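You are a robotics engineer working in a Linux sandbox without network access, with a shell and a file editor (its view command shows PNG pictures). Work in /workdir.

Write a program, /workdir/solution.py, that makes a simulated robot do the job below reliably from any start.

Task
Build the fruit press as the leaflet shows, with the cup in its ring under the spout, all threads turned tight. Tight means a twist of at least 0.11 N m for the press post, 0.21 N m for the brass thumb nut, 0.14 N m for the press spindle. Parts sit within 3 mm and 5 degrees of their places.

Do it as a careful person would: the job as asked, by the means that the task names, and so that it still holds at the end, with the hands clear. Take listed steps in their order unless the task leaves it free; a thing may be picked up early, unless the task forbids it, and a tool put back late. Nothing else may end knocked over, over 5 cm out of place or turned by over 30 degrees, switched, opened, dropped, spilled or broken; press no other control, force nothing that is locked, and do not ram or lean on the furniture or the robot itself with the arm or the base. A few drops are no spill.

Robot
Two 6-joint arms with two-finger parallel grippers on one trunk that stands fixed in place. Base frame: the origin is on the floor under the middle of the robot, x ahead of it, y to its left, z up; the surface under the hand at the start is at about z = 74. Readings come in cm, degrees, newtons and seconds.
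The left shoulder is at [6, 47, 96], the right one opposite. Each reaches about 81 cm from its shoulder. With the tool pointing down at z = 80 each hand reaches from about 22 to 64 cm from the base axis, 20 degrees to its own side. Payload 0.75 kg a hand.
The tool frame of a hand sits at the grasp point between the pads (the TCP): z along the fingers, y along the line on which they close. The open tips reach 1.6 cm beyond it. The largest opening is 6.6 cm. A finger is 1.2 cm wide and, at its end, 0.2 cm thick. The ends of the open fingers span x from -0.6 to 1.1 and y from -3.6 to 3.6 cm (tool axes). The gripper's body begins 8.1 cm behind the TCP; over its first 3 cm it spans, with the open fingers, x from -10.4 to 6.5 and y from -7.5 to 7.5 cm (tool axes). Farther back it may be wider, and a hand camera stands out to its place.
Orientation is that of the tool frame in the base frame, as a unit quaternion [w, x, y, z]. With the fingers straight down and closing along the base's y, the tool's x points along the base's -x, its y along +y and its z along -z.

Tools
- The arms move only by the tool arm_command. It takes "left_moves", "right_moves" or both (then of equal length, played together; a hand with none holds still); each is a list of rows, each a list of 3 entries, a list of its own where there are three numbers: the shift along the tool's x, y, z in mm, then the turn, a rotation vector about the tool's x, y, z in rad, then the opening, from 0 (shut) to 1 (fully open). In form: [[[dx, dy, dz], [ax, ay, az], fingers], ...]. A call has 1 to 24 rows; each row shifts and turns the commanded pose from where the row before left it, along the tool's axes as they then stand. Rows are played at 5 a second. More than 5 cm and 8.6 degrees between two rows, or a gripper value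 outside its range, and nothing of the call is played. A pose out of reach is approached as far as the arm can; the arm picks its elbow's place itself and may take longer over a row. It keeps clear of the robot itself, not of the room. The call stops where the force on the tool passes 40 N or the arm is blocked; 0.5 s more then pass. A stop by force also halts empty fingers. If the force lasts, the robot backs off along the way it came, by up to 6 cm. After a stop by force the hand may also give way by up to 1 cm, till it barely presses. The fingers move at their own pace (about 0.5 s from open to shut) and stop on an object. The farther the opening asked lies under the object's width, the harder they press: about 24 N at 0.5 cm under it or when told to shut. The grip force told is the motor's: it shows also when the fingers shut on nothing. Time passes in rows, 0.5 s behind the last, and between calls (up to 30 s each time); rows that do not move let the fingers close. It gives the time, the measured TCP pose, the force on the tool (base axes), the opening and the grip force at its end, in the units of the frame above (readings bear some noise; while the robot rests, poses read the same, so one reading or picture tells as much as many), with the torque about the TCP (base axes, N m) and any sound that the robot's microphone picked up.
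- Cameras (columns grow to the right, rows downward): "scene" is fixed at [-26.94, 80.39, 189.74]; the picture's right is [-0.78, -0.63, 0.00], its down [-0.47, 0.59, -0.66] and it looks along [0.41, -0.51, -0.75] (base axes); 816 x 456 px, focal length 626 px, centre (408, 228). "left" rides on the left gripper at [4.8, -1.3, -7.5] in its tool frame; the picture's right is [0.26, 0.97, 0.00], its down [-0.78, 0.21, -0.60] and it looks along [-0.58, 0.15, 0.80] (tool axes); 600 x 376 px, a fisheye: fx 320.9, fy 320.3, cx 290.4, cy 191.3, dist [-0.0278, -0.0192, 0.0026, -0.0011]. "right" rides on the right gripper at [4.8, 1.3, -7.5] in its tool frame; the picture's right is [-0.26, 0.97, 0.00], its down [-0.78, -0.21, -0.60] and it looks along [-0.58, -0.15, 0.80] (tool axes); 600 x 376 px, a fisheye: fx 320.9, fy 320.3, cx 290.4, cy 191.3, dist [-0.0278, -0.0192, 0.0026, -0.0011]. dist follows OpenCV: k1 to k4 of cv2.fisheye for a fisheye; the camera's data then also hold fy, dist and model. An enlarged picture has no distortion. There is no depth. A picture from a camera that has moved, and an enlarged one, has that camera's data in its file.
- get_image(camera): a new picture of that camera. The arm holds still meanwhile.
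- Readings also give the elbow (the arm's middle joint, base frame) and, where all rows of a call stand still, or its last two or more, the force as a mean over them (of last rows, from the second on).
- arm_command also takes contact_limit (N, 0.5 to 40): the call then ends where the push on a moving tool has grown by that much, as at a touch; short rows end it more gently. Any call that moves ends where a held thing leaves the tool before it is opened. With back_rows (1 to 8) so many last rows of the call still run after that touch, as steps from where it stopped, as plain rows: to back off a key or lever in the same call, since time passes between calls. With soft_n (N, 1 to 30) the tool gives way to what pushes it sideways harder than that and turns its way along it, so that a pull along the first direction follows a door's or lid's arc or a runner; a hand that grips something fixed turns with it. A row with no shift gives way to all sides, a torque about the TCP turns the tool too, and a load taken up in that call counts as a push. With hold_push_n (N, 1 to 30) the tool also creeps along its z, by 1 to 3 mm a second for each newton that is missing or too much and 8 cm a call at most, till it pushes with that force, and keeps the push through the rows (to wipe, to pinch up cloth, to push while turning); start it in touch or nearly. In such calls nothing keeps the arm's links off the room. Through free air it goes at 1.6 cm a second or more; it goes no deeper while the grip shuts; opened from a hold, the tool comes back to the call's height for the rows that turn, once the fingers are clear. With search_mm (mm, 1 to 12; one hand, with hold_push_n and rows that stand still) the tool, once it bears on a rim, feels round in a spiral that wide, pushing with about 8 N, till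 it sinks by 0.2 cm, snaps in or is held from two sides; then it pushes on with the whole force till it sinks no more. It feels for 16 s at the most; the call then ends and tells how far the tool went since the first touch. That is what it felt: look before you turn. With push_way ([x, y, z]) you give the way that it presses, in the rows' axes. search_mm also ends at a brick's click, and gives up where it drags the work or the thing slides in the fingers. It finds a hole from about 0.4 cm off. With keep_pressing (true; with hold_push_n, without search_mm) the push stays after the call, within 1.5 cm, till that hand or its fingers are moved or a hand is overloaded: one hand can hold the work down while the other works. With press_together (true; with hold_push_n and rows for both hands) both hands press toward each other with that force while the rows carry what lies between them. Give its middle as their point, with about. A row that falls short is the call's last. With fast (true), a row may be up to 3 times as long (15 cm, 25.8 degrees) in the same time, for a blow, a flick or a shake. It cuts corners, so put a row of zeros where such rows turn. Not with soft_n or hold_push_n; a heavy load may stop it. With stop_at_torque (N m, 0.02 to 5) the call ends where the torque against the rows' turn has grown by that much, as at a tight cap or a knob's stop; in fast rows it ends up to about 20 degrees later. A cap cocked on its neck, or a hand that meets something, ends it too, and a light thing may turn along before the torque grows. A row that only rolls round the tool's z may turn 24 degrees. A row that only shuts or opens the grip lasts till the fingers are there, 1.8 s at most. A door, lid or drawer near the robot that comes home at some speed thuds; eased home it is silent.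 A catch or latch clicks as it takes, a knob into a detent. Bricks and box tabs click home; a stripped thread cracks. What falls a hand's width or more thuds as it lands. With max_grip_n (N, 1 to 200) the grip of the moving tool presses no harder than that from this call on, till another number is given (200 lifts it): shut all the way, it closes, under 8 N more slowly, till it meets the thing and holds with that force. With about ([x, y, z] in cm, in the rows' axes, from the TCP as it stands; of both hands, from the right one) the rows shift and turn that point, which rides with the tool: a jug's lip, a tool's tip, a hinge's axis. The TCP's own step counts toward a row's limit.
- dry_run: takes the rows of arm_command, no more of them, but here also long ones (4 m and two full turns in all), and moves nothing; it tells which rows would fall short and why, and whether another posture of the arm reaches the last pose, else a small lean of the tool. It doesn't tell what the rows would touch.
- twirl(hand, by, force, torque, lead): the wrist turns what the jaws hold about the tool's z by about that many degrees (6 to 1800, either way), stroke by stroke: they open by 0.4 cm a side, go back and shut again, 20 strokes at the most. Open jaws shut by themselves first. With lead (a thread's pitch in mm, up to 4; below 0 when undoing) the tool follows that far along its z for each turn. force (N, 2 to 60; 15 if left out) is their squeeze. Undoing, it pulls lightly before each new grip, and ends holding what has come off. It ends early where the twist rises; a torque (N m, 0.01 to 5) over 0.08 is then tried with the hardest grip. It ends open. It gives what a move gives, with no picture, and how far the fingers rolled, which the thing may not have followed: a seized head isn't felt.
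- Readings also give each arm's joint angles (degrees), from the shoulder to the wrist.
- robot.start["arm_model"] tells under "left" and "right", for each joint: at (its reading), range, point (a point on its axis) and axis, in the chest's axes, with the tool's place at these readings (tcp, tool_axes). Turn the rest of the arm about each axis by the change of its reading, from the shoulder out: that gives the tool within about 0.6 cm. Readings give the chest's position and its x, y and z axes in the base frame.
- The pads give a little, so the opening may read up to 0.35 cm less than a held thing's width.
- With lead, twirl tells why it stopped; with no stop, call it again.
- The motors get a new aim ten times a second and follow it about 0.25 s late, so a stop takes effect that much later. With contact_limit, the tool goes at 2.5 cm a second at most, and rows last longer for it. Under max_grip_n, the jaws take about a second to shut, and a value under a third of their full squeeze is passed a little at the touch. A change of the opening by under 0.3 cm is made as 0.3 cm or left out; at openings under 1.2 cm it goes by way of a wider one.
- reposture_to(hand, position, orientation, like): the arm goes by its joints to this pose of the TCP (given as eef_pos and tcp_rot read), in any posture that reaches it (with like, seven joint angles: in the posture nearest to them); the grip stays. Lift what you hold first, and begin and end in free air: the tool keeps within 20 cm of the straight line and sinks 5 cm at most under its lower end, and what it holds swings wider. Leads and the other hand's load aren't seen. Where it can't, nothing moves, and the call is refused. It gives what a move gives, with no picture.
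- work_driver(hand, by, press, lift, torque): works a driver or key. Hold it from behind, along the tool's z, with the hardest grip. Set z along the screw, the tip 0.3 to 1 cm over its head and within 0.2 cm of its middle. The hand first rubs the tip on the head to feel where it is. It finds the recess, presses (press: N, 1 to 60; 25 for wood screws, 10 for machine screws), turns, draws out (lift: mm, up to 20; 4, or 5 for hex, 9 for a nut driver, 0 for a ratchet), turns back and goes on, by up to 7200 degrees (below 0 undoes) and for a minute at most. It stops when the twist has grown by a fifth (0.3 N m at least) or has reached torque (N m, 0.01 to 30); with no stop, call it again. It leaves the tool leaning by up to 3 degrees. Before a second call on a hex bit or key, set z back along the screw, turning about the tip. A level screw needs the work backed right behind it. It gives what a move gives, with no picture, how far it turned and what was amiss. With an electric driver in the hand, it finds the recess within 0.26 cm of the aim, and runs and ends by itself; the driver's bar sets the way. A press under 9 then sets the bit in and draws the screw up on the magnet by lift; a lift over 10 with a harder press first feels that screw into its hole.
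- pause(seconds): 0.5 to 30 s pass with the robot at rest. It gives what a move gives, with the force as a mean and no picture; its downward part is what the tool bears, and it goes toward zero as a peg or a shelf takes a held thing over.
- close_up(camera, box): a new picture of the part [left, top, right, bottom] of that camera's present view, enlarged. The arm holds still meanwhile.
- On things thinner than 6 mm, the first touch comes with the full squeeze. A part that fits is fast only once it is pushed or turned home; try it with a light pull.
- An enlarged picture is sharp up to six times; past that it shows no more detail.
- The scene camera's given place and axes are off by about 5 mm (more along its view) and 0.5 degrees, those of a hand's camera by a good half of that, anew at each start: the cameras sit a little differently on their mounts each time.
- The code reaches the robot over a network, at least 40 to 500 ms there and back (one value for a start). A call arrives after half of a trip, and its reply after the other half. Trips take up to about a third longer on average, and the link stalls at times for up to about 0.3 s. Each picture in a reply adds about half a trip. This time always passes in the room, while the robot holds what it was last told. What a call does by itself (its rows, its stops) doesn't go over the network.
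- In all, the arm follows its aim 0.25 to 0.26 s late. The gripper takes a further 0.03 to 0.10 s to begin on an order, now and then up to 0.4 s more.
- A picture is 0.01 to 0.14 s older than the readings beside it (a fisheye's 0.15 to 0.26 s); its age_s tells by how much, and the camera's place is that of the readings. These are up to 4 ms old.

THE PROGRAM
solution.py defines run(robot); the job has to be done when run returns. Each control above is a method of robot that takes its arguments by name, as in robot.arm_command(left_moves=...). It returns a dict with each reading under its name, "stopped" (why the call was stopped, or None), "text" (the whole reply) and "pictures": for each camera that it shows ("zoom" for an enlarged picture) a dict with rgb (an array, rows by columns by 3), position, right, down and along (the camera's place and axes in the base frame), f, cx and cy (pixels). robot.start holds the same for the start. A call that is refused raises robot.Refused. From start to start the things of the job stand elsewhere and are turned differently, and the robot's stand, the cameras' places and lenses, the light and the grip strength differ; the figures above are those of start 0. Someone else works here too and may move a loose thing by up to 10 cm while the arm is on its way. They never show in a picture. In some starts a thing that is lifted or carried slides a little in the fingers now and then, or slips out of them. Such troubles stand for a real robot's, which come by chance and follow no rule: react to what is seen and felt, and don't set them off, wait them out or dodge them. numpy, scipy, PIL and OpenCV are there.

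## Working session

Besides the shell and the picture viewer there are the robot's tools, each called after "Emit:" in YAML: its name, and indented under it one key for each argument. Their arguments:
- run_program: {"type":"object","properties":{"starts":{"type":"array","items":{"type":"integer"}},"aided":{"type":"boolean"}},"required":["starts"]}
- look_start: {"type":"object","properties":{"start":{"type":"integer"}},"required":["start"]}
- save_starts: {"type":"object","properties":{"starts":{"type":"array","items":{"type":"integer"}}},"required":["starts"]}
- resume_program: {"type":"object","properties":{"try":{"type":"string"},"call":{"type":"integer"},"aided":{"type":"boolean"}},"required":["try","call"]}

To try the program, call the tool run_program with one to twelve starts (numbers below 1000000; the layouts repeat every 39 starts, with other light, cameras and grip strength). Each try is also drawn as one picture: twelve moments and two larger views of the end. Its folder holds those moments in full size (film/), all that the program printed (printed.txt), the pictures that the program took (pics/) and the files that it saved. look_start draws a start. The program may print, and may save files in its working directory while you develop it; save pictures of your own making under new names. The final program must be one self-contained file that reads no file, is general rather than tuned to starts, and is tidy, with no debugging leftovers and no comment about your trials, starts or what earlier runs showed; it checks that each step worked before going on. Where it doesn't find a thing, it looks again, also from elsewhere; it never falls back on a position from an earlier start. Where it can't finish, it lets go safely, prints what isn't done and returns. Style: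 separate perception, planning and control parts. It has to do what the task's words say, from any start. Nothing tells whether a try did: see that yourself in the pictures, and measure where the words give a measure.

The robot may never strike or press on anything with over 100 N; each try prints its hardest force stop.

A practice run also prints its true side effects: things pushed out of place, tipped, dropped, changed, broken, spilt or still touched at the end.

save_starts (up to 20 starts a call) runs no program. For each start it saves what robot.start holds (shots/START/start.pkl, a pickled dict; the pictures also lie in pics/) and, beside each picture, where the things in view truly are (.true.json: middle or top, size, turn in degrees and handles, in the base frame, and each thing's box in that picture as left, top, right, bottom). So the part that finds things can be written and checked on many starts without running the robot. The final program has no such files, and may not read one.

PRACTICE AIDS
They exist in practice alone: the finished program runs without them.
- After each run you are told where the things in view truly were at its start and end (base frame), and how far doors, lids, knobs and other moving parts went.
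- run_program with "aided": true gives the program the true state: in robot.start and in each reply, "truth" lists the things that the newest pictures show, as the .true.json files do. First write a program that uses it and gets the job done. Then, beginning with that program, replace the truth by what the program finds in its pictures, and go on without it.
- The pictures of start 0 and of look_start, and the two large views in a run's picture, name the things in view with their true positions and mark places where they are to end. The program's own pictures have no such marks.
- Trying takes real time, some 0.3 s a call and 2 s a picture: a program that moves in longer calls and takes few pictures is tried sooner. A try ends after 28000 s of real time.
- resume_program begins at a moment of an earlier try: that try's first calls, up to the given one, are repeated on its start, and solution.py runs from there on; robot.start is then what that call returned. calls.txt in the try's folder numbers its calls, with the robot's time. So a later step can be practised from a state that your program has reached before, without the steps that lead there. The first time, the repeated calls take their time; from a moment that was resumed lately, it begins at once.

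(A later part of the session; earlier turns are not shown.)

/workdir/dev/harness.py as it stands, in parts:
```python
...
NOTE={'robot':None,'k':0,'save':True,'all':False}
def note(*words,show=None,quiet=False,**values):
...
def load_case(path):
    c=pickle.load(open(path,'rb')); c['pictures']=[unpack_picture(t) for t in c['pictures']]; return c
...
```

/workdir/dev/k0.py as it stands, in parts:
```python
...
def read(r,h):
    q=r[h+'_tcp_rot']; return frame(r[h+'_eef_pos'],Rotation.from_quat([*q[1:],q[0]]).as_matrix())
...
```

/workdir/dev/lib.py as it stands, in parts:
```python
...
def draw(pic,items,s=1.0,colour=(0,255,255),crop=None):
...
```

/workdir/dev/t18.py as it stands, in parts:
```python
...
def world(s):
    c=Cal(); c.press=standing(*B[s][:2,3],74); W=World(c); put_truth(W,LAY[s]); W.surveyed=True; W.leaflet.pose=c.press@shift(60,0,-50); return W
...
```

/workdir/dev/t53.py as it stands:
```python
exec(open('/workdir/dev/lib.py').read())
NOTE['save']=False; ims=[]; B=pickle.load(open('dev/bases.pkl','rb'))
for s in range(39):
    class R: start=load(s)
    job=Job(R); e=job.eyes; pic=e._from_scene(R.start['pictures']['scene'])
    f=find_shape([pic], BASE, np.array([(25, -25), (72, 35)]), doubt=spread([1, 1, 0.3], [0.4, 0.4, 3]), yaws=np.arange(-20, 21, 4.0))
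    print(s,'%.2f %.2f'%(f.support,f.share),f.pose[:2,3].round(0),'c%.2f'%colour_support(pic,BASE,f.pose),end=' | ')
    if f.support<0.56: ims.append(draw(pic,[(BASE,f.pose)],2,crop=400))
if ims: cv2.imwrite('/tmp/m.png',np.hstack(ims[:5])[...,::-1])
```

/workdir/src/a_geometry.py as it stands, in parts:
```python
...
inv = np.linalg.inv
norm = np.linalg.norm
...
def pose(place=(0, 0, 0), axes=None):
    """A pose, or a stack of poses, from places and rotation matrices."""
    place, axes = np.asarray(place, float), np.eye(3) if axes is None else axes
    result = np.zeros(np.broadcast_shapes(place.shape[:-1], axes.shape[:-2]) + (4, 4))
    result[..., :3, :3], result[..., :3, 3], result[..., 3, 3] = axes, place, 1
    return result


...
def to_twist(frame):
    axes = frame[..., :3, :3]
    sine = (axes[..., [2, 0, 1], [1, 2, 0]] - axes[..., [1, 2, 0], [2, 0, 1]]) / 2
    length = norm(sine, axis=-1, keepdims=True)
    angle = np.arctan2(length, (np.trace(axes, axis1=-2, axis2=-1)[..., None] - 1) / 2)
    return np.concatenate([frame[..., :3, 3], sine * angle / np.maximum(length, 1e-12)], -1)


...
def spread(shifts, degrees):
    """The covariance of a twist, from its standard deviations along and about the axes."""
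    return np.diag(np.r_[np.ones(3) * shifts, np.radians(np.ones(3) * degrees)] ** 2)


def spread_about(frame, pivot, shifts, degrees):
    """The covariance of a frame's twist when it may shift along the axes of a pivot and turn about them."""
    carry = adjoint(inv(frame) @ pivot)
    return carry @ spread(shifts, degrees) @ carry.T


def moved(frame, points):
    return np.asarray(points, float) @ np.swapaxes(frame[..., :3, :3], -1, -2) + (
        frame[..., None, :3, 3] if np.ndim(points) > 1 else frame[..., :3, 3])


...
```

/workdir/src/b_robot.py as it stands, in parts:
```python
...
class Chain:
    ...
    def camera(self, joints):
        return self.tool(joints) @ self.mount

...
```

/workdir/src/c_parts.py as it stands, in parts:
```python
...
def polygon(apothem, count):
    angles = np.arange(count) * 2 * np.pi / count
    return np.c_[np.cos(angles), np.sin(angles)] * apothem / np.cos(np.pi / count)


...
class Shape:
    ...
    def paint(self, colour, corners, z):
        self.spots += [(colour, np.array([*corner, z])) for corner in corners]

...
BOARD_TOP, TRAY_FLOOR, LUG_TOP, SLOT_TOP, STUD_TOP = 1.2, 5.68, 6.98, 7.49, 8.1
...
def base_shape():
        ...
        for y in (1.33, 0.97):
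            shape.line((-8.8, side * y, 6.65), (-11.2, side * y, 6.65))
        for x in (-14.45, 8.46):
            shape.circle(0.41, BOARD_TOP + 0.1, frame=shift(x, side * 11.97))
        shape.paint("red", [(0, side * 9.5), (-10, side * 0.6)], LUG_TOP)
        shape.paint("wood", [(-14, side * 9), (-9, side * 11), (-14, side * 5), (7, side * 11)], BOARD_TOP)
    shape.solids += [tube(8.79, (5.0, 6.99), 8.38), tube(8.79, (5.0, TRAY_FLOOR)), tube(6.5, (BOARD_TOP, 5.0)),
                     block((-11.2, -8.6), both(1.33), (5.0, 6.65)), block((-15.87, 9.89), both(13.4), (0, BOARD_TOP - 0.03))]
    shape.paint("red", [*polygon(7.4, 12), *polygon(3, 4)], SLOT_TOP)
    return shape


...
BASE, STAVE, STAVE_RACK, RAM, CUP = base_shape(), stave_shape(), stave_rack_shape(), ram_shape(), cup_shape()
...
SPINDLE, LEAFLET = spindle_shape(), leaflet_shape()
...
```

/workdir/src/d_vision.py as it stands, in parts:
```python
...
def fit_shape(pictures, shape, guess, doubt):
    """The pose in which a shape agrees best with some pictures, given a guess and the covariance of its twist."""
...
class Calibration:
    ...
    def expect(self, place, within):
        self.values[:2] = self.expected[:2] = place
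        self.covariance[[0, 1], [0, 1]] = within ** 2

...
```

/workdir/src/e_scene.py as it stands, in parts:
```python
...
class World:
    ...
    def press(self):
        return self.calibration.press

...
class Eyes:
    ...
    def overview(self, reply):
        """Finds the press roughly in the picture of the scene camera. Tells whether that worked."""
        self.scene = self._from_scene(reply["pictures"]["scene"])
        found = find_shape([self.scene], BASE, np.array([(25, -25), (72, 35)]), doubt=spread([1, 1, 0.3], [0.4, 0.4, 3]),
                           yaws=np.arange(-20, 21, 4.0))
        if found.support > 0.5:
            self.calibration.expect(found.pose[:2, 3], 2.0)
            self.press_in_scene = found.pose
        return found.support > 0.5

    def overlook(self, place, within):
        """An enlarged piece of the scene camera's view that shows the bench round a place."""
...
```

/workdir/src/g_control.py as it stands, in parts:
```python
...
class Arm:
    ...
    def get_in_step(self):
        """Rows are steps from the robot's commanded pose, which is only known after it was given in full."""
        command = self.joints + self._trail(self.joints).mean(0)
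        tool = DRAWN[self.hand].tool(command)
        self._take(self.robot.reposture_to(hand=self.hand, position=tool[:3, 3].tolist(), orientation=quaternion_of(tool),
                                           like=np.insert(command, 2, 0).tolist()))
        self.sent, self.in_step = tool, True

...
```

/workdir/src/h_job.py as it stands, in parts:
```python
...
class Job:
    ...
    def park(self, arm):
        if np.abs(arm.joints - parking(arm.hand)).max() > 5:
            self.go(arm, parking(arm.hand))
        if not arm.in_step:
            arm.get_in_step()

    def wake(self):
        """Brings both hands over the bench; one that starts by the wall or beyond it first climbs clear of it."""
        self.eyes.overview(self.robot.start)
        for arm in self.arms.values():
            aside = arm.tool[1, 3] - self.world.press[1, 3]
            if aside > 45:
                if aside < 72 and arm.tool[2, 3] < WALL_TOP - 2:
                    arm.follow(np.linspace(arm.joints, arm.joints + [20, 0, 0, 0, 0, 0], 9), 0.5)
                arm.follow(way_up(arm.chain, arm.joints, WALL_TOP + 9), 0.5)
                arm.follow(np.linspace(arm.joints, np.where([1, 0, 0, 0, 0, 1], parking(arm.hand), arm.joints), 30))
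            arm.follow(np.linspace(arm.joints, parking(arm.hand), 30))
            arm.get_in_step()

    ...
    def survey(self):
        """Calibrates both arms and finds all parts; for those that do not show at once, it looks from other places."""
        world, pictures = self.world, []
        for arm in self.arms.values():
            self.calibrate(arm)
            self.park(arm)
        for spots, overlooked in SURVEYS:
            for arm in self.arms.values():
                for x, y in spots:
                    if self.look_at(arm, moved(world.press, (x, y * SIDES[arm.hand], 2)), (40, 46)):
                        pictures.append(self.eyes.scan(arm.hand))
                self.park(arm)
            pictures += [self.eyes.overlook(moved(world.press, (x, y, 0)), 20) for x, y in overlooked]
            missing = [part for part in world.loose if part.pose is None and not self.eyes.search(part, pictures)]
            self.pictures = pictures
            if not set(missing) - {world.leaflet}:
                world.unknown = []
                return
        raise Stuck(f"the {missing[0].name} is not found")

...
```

View /tmp/m.png

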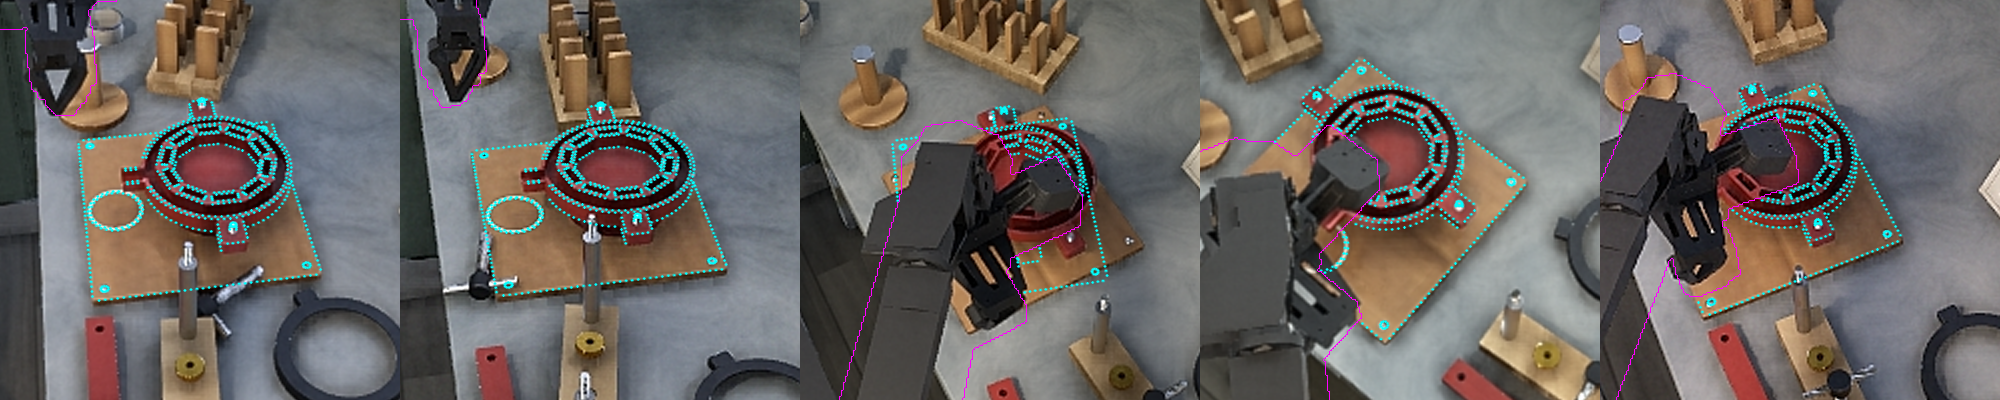

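```bash
cd /workdir; export OMP_NUM_THREADS=1 OPENBLAS_NUM_THREADS=1; python - <<'E'
p='src/c_parts.py'; s=open(p).read()
s=s.replace('''    shape.paint("red", [*polygon(7.4, 12), *polygon(3, 4)], SLOT_TOP)
''','''    shape.paint("red", [*polygon(3, 8), *polygon(1.2, 4)], TRAY_FLOOR + 0.8)
''')
open(p,'w').write(s)
p='src/e_scene.py'; s=open(p).read()
s=s.replace('''        if found.support > 0.5:
            self.calibration.expect(found.pose[:2, 3], 2.0)
            self.press_in_scene = found.pose
        return found.support > 0.5
''','''        if found.support > 0.25:
            self.calibration.expect(found.pose[:2, 3], 2.0 if found.support > 0.55 else 4.0)
        return found.support > 0.55

    def align_scene(self):
        """Measures where the scene camera takes the press to be, once the press's true place is known."""
        self.press_in_scene = press = self.world.press
        fit = fit_shape([self.overlook(press[:3, 3], 18)], BASE, press, spread([1.5, 1.5, 0.7], [0.4, 0.4, 1]))
        note("scene", support=fit.support, err=to_twist(inv(press) @ fit.pose))
        if fit.support > 0.5:
            self.press_in_scene = fit.pose
''')
open(p,'w').write(s)
p='src/h_job.py'; s=open(p).read()
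s=s.replace('''        self.eyes.overview(self.robot.start)
''','''        sure = self.eyes.overview(self.robot.start)
''').replace('''            arm.get_in_step()

    def calibrate''','''            arm.get_in_step()
        if not sure:
            self.eyes.overview(self.robot.get_image(camera="scene"))

    def calibrate''').replace('''            self.park(arm)
        for spots, overlooked''','''            self.park(arm)
        self.eyes.align_scene()
        for spots, overlooked''')
open(p,'w').write(s)
E
(python dev/t53.py > /tmp/a.txt &) ; grep -h search runs/035_*/notes.txt | awk '{printf "%s %s %s| ", $3,$4,($3=="post"||$3=="stave")?$5:""} /spindle/{print ""}'
cat > dev/t54.py <<'E'
exec(open('/workdir/dev/lib.py').read())
NOTE['save']=False; ims=[]
for folder in sorted(glob.glob('/workdir/runs/035_*')):
    g=glob.glob(folder+'/cases/*close*')
    if not g: continue
    c=load_case(g[0]); G=c['guess']; print(folder[-7:],'guess',(moved(G,[(0,0,0),(0,0,8),(4,0,8),(-4,0,8)])[:,2]-74))
    for p in c['pictures'][:3]:
        out=[]
        for shape in (SPINDLE.lying,SPINDLE):
            f=fit_shape([p],shape,G,spread_about(G,pose(moved(G,(0,0,6))),0.7,7)); f=fit_shape([p],shape,f.pose,spread_about(G,pose(moved(G,(0,0,6))),0.3,4))
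            out.append('s%.2f %s %s'%(f.support,moved(f.pose,(0,0,5.4))[:2],moved(f.pose,[(0,0,0),(0,0,8),(4,0,8),(-4,0,8)])[:,2]-74))
            if shape is SPINDLE.lying: ims.append(cv2.resize(draw(p,[(shape,f.pose)],1),(320,320),interpolation=cv2.INTER_AREA))
        print('   ',p.hand[0],'%.0f'%norm(p.camera[:3,3]-moved(G,(0,0,6))),' || '.join(out))
while len(ims)%6: ims.append(ims[0]*0)
cv2.imwrite('/tmp/m.png',np.vstack([np.hstack(ims[i:i+6]) for i in range(0,len(ims),6)])[...,::-1])
E
sleep 25; python dev/t54.py; cat /tmp/a.txt
```

```text
stave rack support=0.69| post rack support=0.80| hoop support=0.72 | ram support=0.68 | yoke support=0.79 | cup support=0.57 | leaflet support=0.83 | spindle support=0.55 | 
stave rack support=0.75| post rack support=0.78| hoop support=0.69 | ram support=0.70 | yoke support=0.83 | cup support=0.66 | leaflet support=0.81 | spindle support=0.54 | 
stave rack support=0.73| post rack support=0.73| hoop support=0.65 | ram support=0.61 | yoke support=0.73 | cup support=0.72 | leaflet support=0.58 | spindle support=0.60 | 
stave rack support=0.71| post rack support=0.78| hoop support=0.74 | ram support=0.69 | yoke support=0.83 | cup support=0.56 | leaflet support=0.80 | spindle support=0.53 | 
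stave rack support=0.76| post rack support=0.81| hoop support=0.73 | ram support=0.75 | yoke support=0.82 | cup support=0.71 | leaflet support=0.89 | spindle support=0.52 | 
stave rack support=0.74| post rack support=0.79| hoop support=0.69 | ram support=0.70 | yoke support=0.78 | cup support=0.60 | leaflet support=0.71 | spindle support=0.51 | 
stave rack support=0.70| post rack support=0.68| hoop support=0.64 | ram support=0.73 | yoke support=0.82 | cup support=0.59 | leaflet support=0.74 | spindle support=0.53 | 
stave rack support=0.66| post rack support=0.76| hoop support=0.64 | ram support=0.73 | yoke support=0.82 | cup support=0.73 | leaflet support=0.56 | spindle support=0.57 | 
stave rack support=0.75| post rack support=0.76| hoop support=0.48 | ram support=0.71 | yoke support=0.75 | cup support=0.65 | leaflet support=0.59 | spindle support=0.47 | 
stave rack support=0.71| post rack support=0.69| hoop support=0.63 | ram support=0.74 | yoke support=0.79 | cup support=0.60 | leaflet support=0.59 | spindle support=0.59 | 
_start0 guess [0.96 0.63 0.84 0.42]
    r 25 s0.44 [54.86 -0.91] [1.43 1.2  1.32 1.09] || s0.53 [54.87 -0.9 ] [1.38 1.16 1.17 1.14]
    r 17 s0.45 [54.68 -0.15] [1.01 0.54 0.72 0.37] || s0.54 [54.73 -0.85] [1.94 1.34 1.43 1.26]
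    r 18 s0.46 [54.73 -1.01] [1.52 1.45 1.54 1.36] || s0.58 [55.11 -0.92] [2.42 1.16 1.09 1.23]
_start1 guess [-0.26  0.65  0.88  0.41]
    r 24 s0.56 [26.8  -9.08] [0.05 1.03 1.87 0.2 ] || s0.60 [26.81 -9.08] [0.1  1.   1.82 0.18]
    r 17 s0.53 [27.23 -8.62] [-1.25  0.65  1.24  0.07] || s0.60 [27.06 -8.8 ] [-0.56  0.78  1.47  0.1 ]
    r 20 s0.56 [26.75 -8.79] [-0.83  1.1   1.82  0.39] || s0.65 [26.78 -8.96] [0.12 1.22 2.04 0.39]
start14 guess [-0.23  0.65 -0.04  1.34]
    r 24 s0.63 [ 58.08 -14.58] [-1.74 -0.33 -0.61 -0.04] || s0.62 [ 57.67 -14.79] [0.2  1.22 0.6  1.84]
    r 20 s0.48 [ 57.36 -14.49] [-0.38  0.95 -0.17  2.07] || s0.56 [ 57.32 -14.02] [-0.88  0.35 -0.28  0.98]
    r 18 s0.48 [ 58.25 -13.95] [-0.58  0.15 -0.73  1.03] || s0.69 [ 57.58 -14.81] [0.88 1.26 0.48 2.03]
_start2 guess [0.27 0.86 0.04 1.67]
    r 24 s0.56 [ 54.48 -38.68] [-1.5  -0.75 -1.18 -0.33] || s0.50 [ 54.6  -38.82] [0.28 1.06 0.04 2.08]
    r 17 s0.53 [ 54.54 -38.57] [0.18 1.   0.22 1.79] || s0.56 [ 54.55 -38.54] [0.   1.02 0.23 1.81]
    r 16 s0.45 [ 54.71 -38.83] [ 0.23  0.89 -0.11  1.88] || s0.52 [ 54.69 -38.79] [-0.57  1.09  0.47  1.71]
start25 guess [1.51 1.1  0.38 1.81]
    l 24 s0.47 [27.38 10.41] [0.35 1.16 0.17 2.14] || s0.52 [27.42 10.39] [0.35 1.18 0.36 2.01]
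    l 20 s0.39 [27.39 10.38] [1.52 1.42 0.61 2.23] || s0.64 [27.49 10.37] [0.91 1.51 0.64 2.37]
    l 17 s0.54 [27.87 10.22] [-0.31  0.29 -0.32  0.89] || s0.58 [27.33 10.37] [0.76 1.37 0.96 1.77]
start29 guess [-0.58  0.55  1.42 -0.33]
    l 24 s0.51 [25.04  3.78] [-0.65  0.82  1.35  0.3 ] || s0.57 [25.06  3.8 ] [-0.52  0.79  1.32  0.25]
    l 16 s0.52 [24.81  3.69] [-0.87  1.2   2.    0.4 ] || s0.76 [25.07  3.83] [0.08 1.5  2.33 0.66]
    l 17 s0.37 [25.92  4.09] [-0.5   0.35  1.08 -0.38] || s0.60 [25.17  3.84] [0.21 1.28 1.92 0.64]
start34 guess [0.2  0.76 0.66 0.86]
    r 24 s0.43 [ 46.71 -34.07] [-0.51 -0.16 -0.47  0.15] || s0.44 [ 46.77 -33.97] [1.   1.29 1.95 0.62]
    r 17 s0.60 [ 46.9  -33.65] [ 0.06  0.71 -0.13  1.55] || s0.61 [ 46.9  -33.65] [ 0.04  0.7  -0.13  1.53]
    r 18 s0.46 [ 47.15 -34.47] [-0.21  0.78 -0.03  1.59] || s0.59 [ 46.81 -34.1 ] [0.91 1.31 0.59 2.03]
_start4 guess [ 0.99  0.49 -0.34  1.32]
    r 24 s0.43 [ 48.05 -13.42] [ 0.81 -0.42 -1.    0.16] || s0.43 [ 48.06 -13.38] [ 0.58  0.07 -0.72  0.85]
    r 17 s0.46 [ 47.69 -12.9 ] [ 1.47  0.81 -0.17  1.8 ] || s0.58 [ 47.94 -13.06] [2.35 1.2  0.38 2.03]
    r 17 s0.56 [ 48.41 -13.23] [ 1.63  0.46 -0.78  1.7 ] || s0.64 [ 48.58 -13.34] [ 1.34  0.22 -0.25  0.7 ]
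_start7 guess [1.23 1.24 1.15 1.32]
    r 24 s0.46 [23.77 -0.71] [0.89 1.44 0.98 1.91] || s0.57 [23.92 -0.65] [0.97 1.59 1.54 1.64]
    r 17 s0.43 [23.28 -0.44] [1.71 1.03 1.06 1.01] || s0.67 [23.9  -0.44] [2.14 1.49 1.55 1.43]
    r 17 s0.38 [24.03 -0.25] [0.79 0.95 0.68 1.22] || s0.38 [24.19 -0.21] [1.85 1.   0.52 1.47]
_start8 guess [0.06 0.68 1.31 0.04]
    r 24 s0.36 [ 50.55 -48.18] [-0.83 -0.28 -0.08 -0.48] || s0.53 [ 50.48 -48.11] [0.36 1.3  1.99 0.61]
    r 17 s0.44 [ 50.67 -47.48] [-0.52  0.4   1.16 -0.37] || s0.46 [ 50.57 -47.78] [-0.16  0.96  1.85  0.07]
    r 17 s0.49 [ 51.4  -48.31] [ 0.07 -0.22  0.17 -0.61] || s0.50 [ 51.04 -48.33] [-0.66  0.37  1.45 -0.7 ]
0 0.57 0.48 [41. 10.] c0.57 | 1 0.65 0.35 [47.  5.] c0.74 | 2 0.59 0.87 [46.  4.] c0.55 | 3 0.63 0.50 [41. -1.] c0.67 | 4 0.60 0.32 [41.  1.] c0.69 | 5 0.44 0.87 [50. -1.] c0.36 | 6 0.65 0.29 [45.  0.] c0.87 | 7 0.68 0.35 [40.  1.] c0.83 | 8 0.67 0.70 [50.  4.] c0.62 | 9 0.56 0.85 [52.  0.] c0.51 | 10 0.64 0.25 [46. 17.] c1.00 | 11 0.70 0.86 [56.  6.] c0.69 | 12 0.57 0.85 [46. 10.] c0.51 | 13 0.78 0.84 [47.  5.] c0.73 | 14 0.79 0.85 [55.  6.] c0.78 | 15 0.71 0.86 [47.  9.] c0.68 | 16 0.29 0.41 [52. 11.] c0.22 | 17 0.57 0.70 [57. 10.] c0.54 | 18 0.64 0.58 [46.  5.] c0.66 | 19 0.80 0.87 [52. -5.] c0.76 | 20 0.72 0.43 [46.  7.] c0.82 | 21 0.82 0.85 [52.  5.] c0.82 | 22 0.46 0.64 [56. -5.] c0.40 | 23 0.78 0.85 [46.  5.] c0.75 | 24 0.58 0.68 [54. 11.] c0.58 | 25 0.73 0.85 [45. 10.] c0.70 | 26 0.48 0.58 [50. 11.] c0.45 | 27 0.68 0.32 [42.  0.] c0.76 | 28 0.73 0.58 [53.  0.] c0.82 | 29 0.69 0.78 [45.  9.] c0.73 | 30 0.46 0.16 [51. 15.] c0.94 | 31 0.65 0.51 [56.  8.] c0.83 | 32 0.54 0.38 [41. -3.] c0.62 | 33 0.55 0.85 [51. 15.] c0.49 | 34 0.70 0.62 [40. 15.] c0.70 | 35 0.48 0.86 [41.  8.] c0.43 | 36 0.61 0.26 [41.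  4.] c0.82 | 37 0.57 0.38 [46. 10.] c0.61 | 38 0.77 0.88 [57. 14.] c0.86 | 
```

View /tmp/m.png

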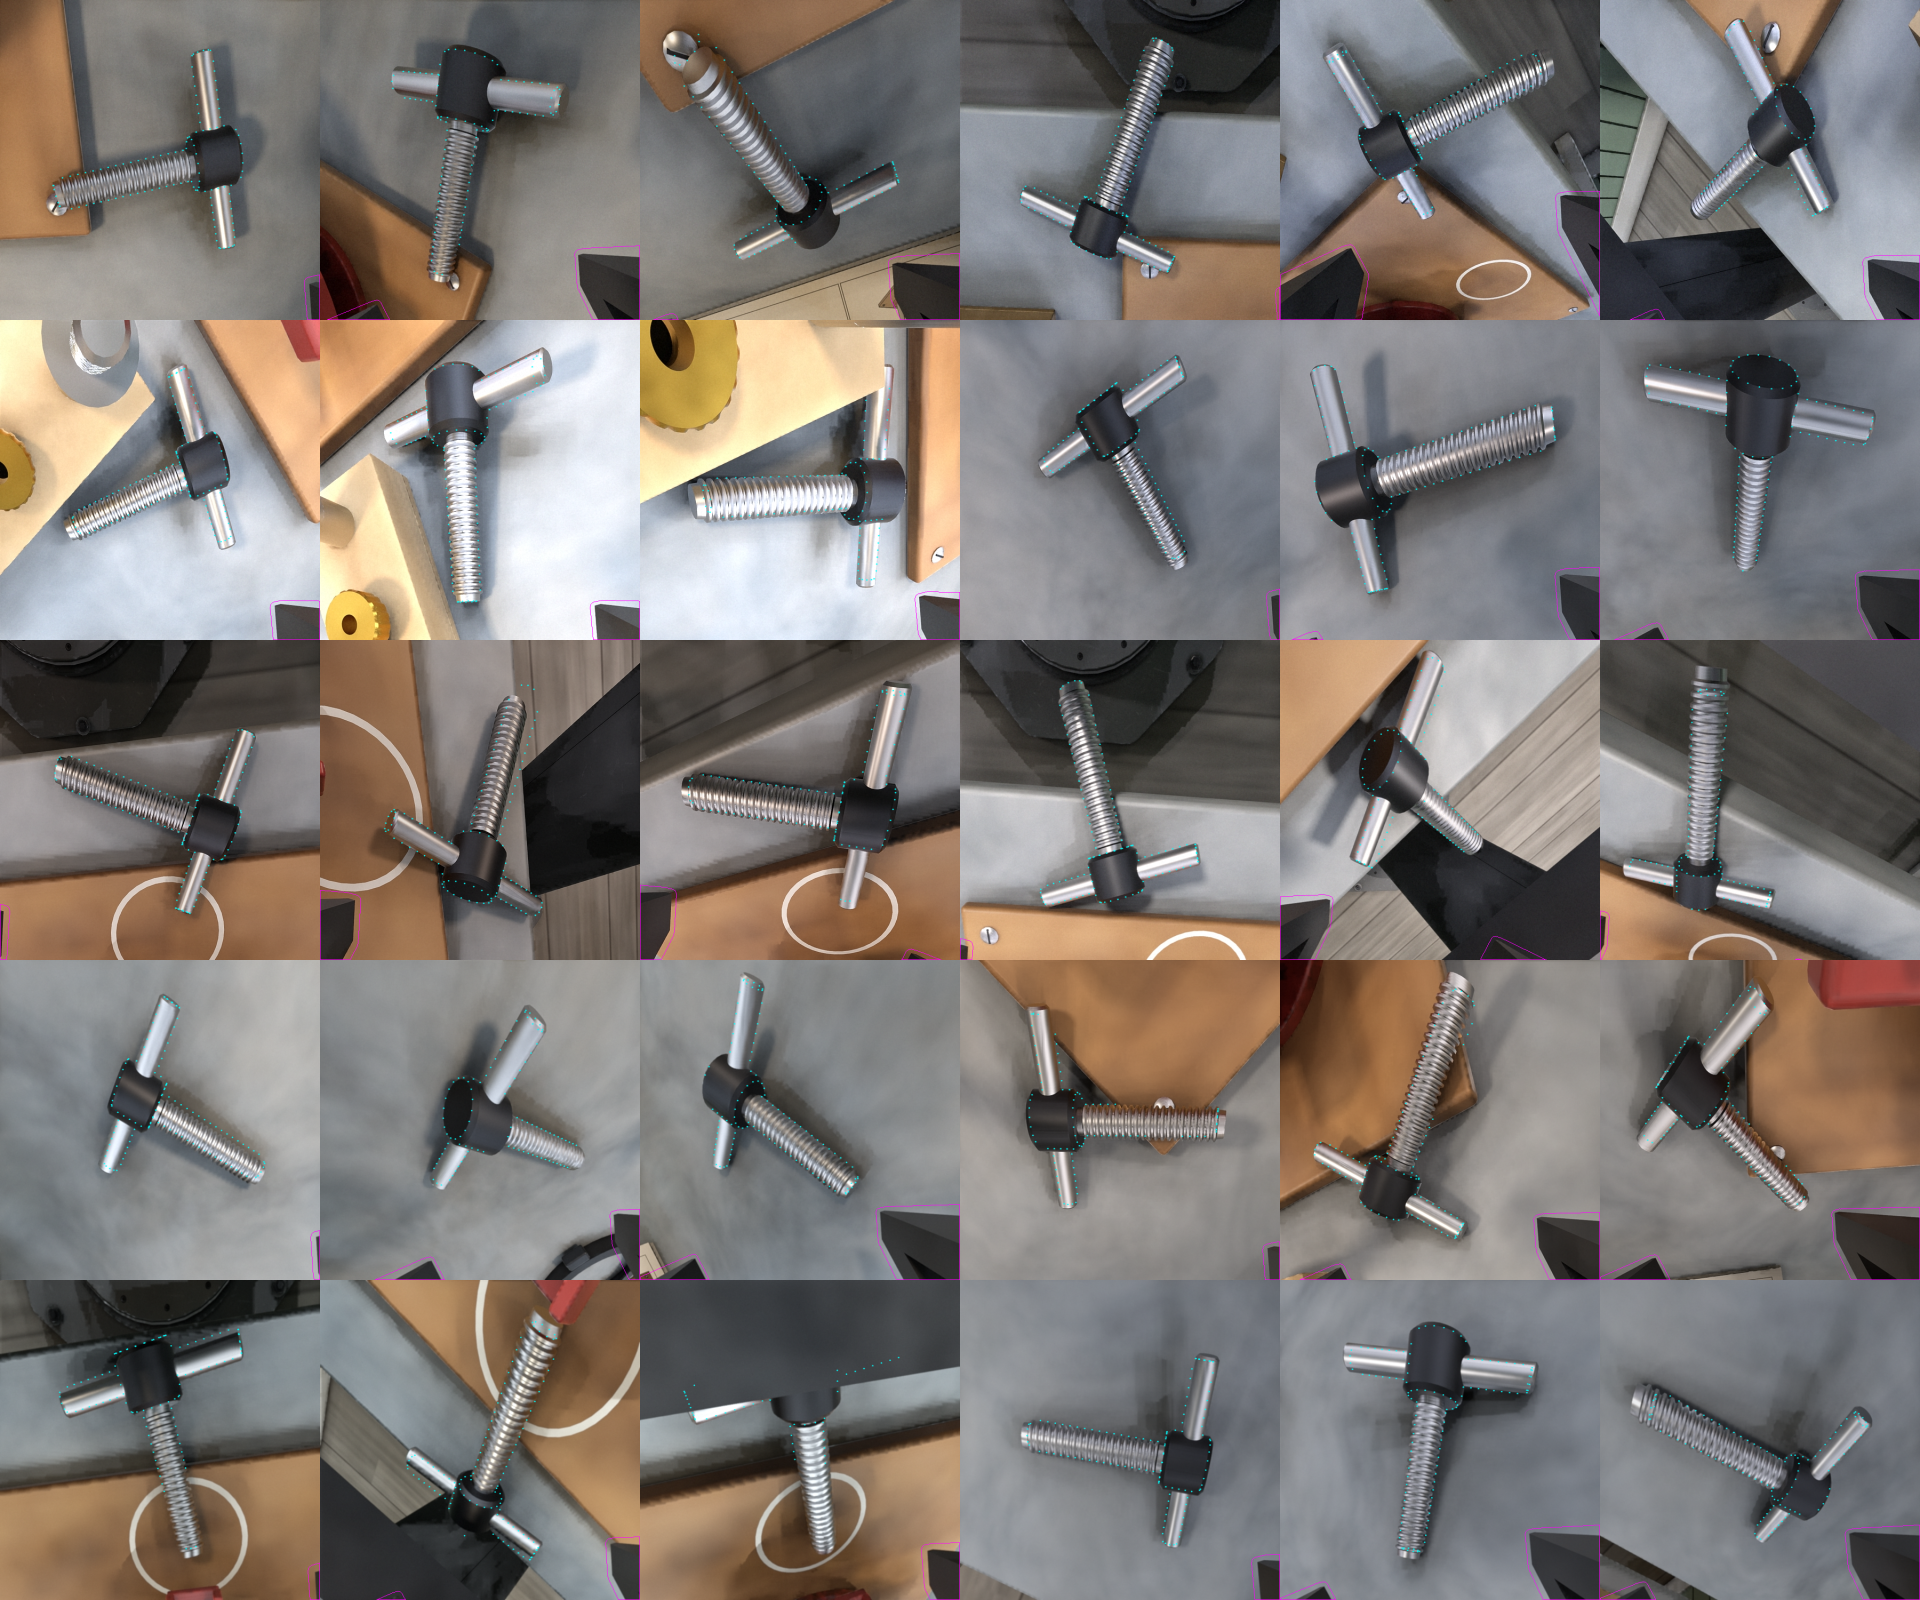

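```bash
cd /workdir; ls; ls dev src; wc -l src/*
```

```text
dev
pics
runs
shots
solution.py
src
start0
tools
view
dev:
Ms.pkl
a.txt
bases.pkl
e1.py
e10.py
e11.py
e12.py
e2.py
e20.py
e21.py
e22.py
e23.py
e24.py
e25.py
e26.py
e27.py
e28.py
e3.py
e4.py
e5.py
e6.py
e7.py
e8.py
e9.py
elog.py
fit_cup.pkl
fit_hoop.pkl
fit_rack.pkl
fit_ram.pkl
fit_stave.pkl
fit_yoke.pkl
harness.py
k0.py
layouts.pkl
lib.py
lint.py
m0.py
m1.py
m2.py
m3.py
m4.py
m_base.py
m_parts.py
mounts.pkl
sh.py
sight.pkl
sight2.pkl
t1.py
t10.py
t11.py
t12.py
t13.py
t14.py
t15.py
t16.py
t17.py
t18.py
t19.py
t2.py
t20.py
t21.py
t22.py
t23.py
t24.py
t25.py
t26.py
t27.py
t28.py
t29.py
t3.py
t30.py
t31.py
t32.py
t33.py
t34.py
t35.py
t36.py
t37.py
t38.py
t39.py
t4.py
t40.py
t41.py
t42.py
t43.py
t44.py
t45.py
t46.py
t47.py
t48.py
t49.py
t5.py
t50.py
t51.py
t52.py
t53.py
t54.py
t6.py
t7.py
t8.py
t9.py
tw.sh
use.sh

src:
a_geometry.py
b_robot.py
c_parts.py
d_vision.py
e_scene.py
f_planning.py
g_control.py
h_job.py
   185 src/a_geometry.py
   121 src/b_robot.py
   376 src/c_parts.py
   312 src/d_vision.py
   288 src/e_scene.py
   306 src/f_planning.py
   190 src/g_control.py
   384 src/h_job.py
  2162 total
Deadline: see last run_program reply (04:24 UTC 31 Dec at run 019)
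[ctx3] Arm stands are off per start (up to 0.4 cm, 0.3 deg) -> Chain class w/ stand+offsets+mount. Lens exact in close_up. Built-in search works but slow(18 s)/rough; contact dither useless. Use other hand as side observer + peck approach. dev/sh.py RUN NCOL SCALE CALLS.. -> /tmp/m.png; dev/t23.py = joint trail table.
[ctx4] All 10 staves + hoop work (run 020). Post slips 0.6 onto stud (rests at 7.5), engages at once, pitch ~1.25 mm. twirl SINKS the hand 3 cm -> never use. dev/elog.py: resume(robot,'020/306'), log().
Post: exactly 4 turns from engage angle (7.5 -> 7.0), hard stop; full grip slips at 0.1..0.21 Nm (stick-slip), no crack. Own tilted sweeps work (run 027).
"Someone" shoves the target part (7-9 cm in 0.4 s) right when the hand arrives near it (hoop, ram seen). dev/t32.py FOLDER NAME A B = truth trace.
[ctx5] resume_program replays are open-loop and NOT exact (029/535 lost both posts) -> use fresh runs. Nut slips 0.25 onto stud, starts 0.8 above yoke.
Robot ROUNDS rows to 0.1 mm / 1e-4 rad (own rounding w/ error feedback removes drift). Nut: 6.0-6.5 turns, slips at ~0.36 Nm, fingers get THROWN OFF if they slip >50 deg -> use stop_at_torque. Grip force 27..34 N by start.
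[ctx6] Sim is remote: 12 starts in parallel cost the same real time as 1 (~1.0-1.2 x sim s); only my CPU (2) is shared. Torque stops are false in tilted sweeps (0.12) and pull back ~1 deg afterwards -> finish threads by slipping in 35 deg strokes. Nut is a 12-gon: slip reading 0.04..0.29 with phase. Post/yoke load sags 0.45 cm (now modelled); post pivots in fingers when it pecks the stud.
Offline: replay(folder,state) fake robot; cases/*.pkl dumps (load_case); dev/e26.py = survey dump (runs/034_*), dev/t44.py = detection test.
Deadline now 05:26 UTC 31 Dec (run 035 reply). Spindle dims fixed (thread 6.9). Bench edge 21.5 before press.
```

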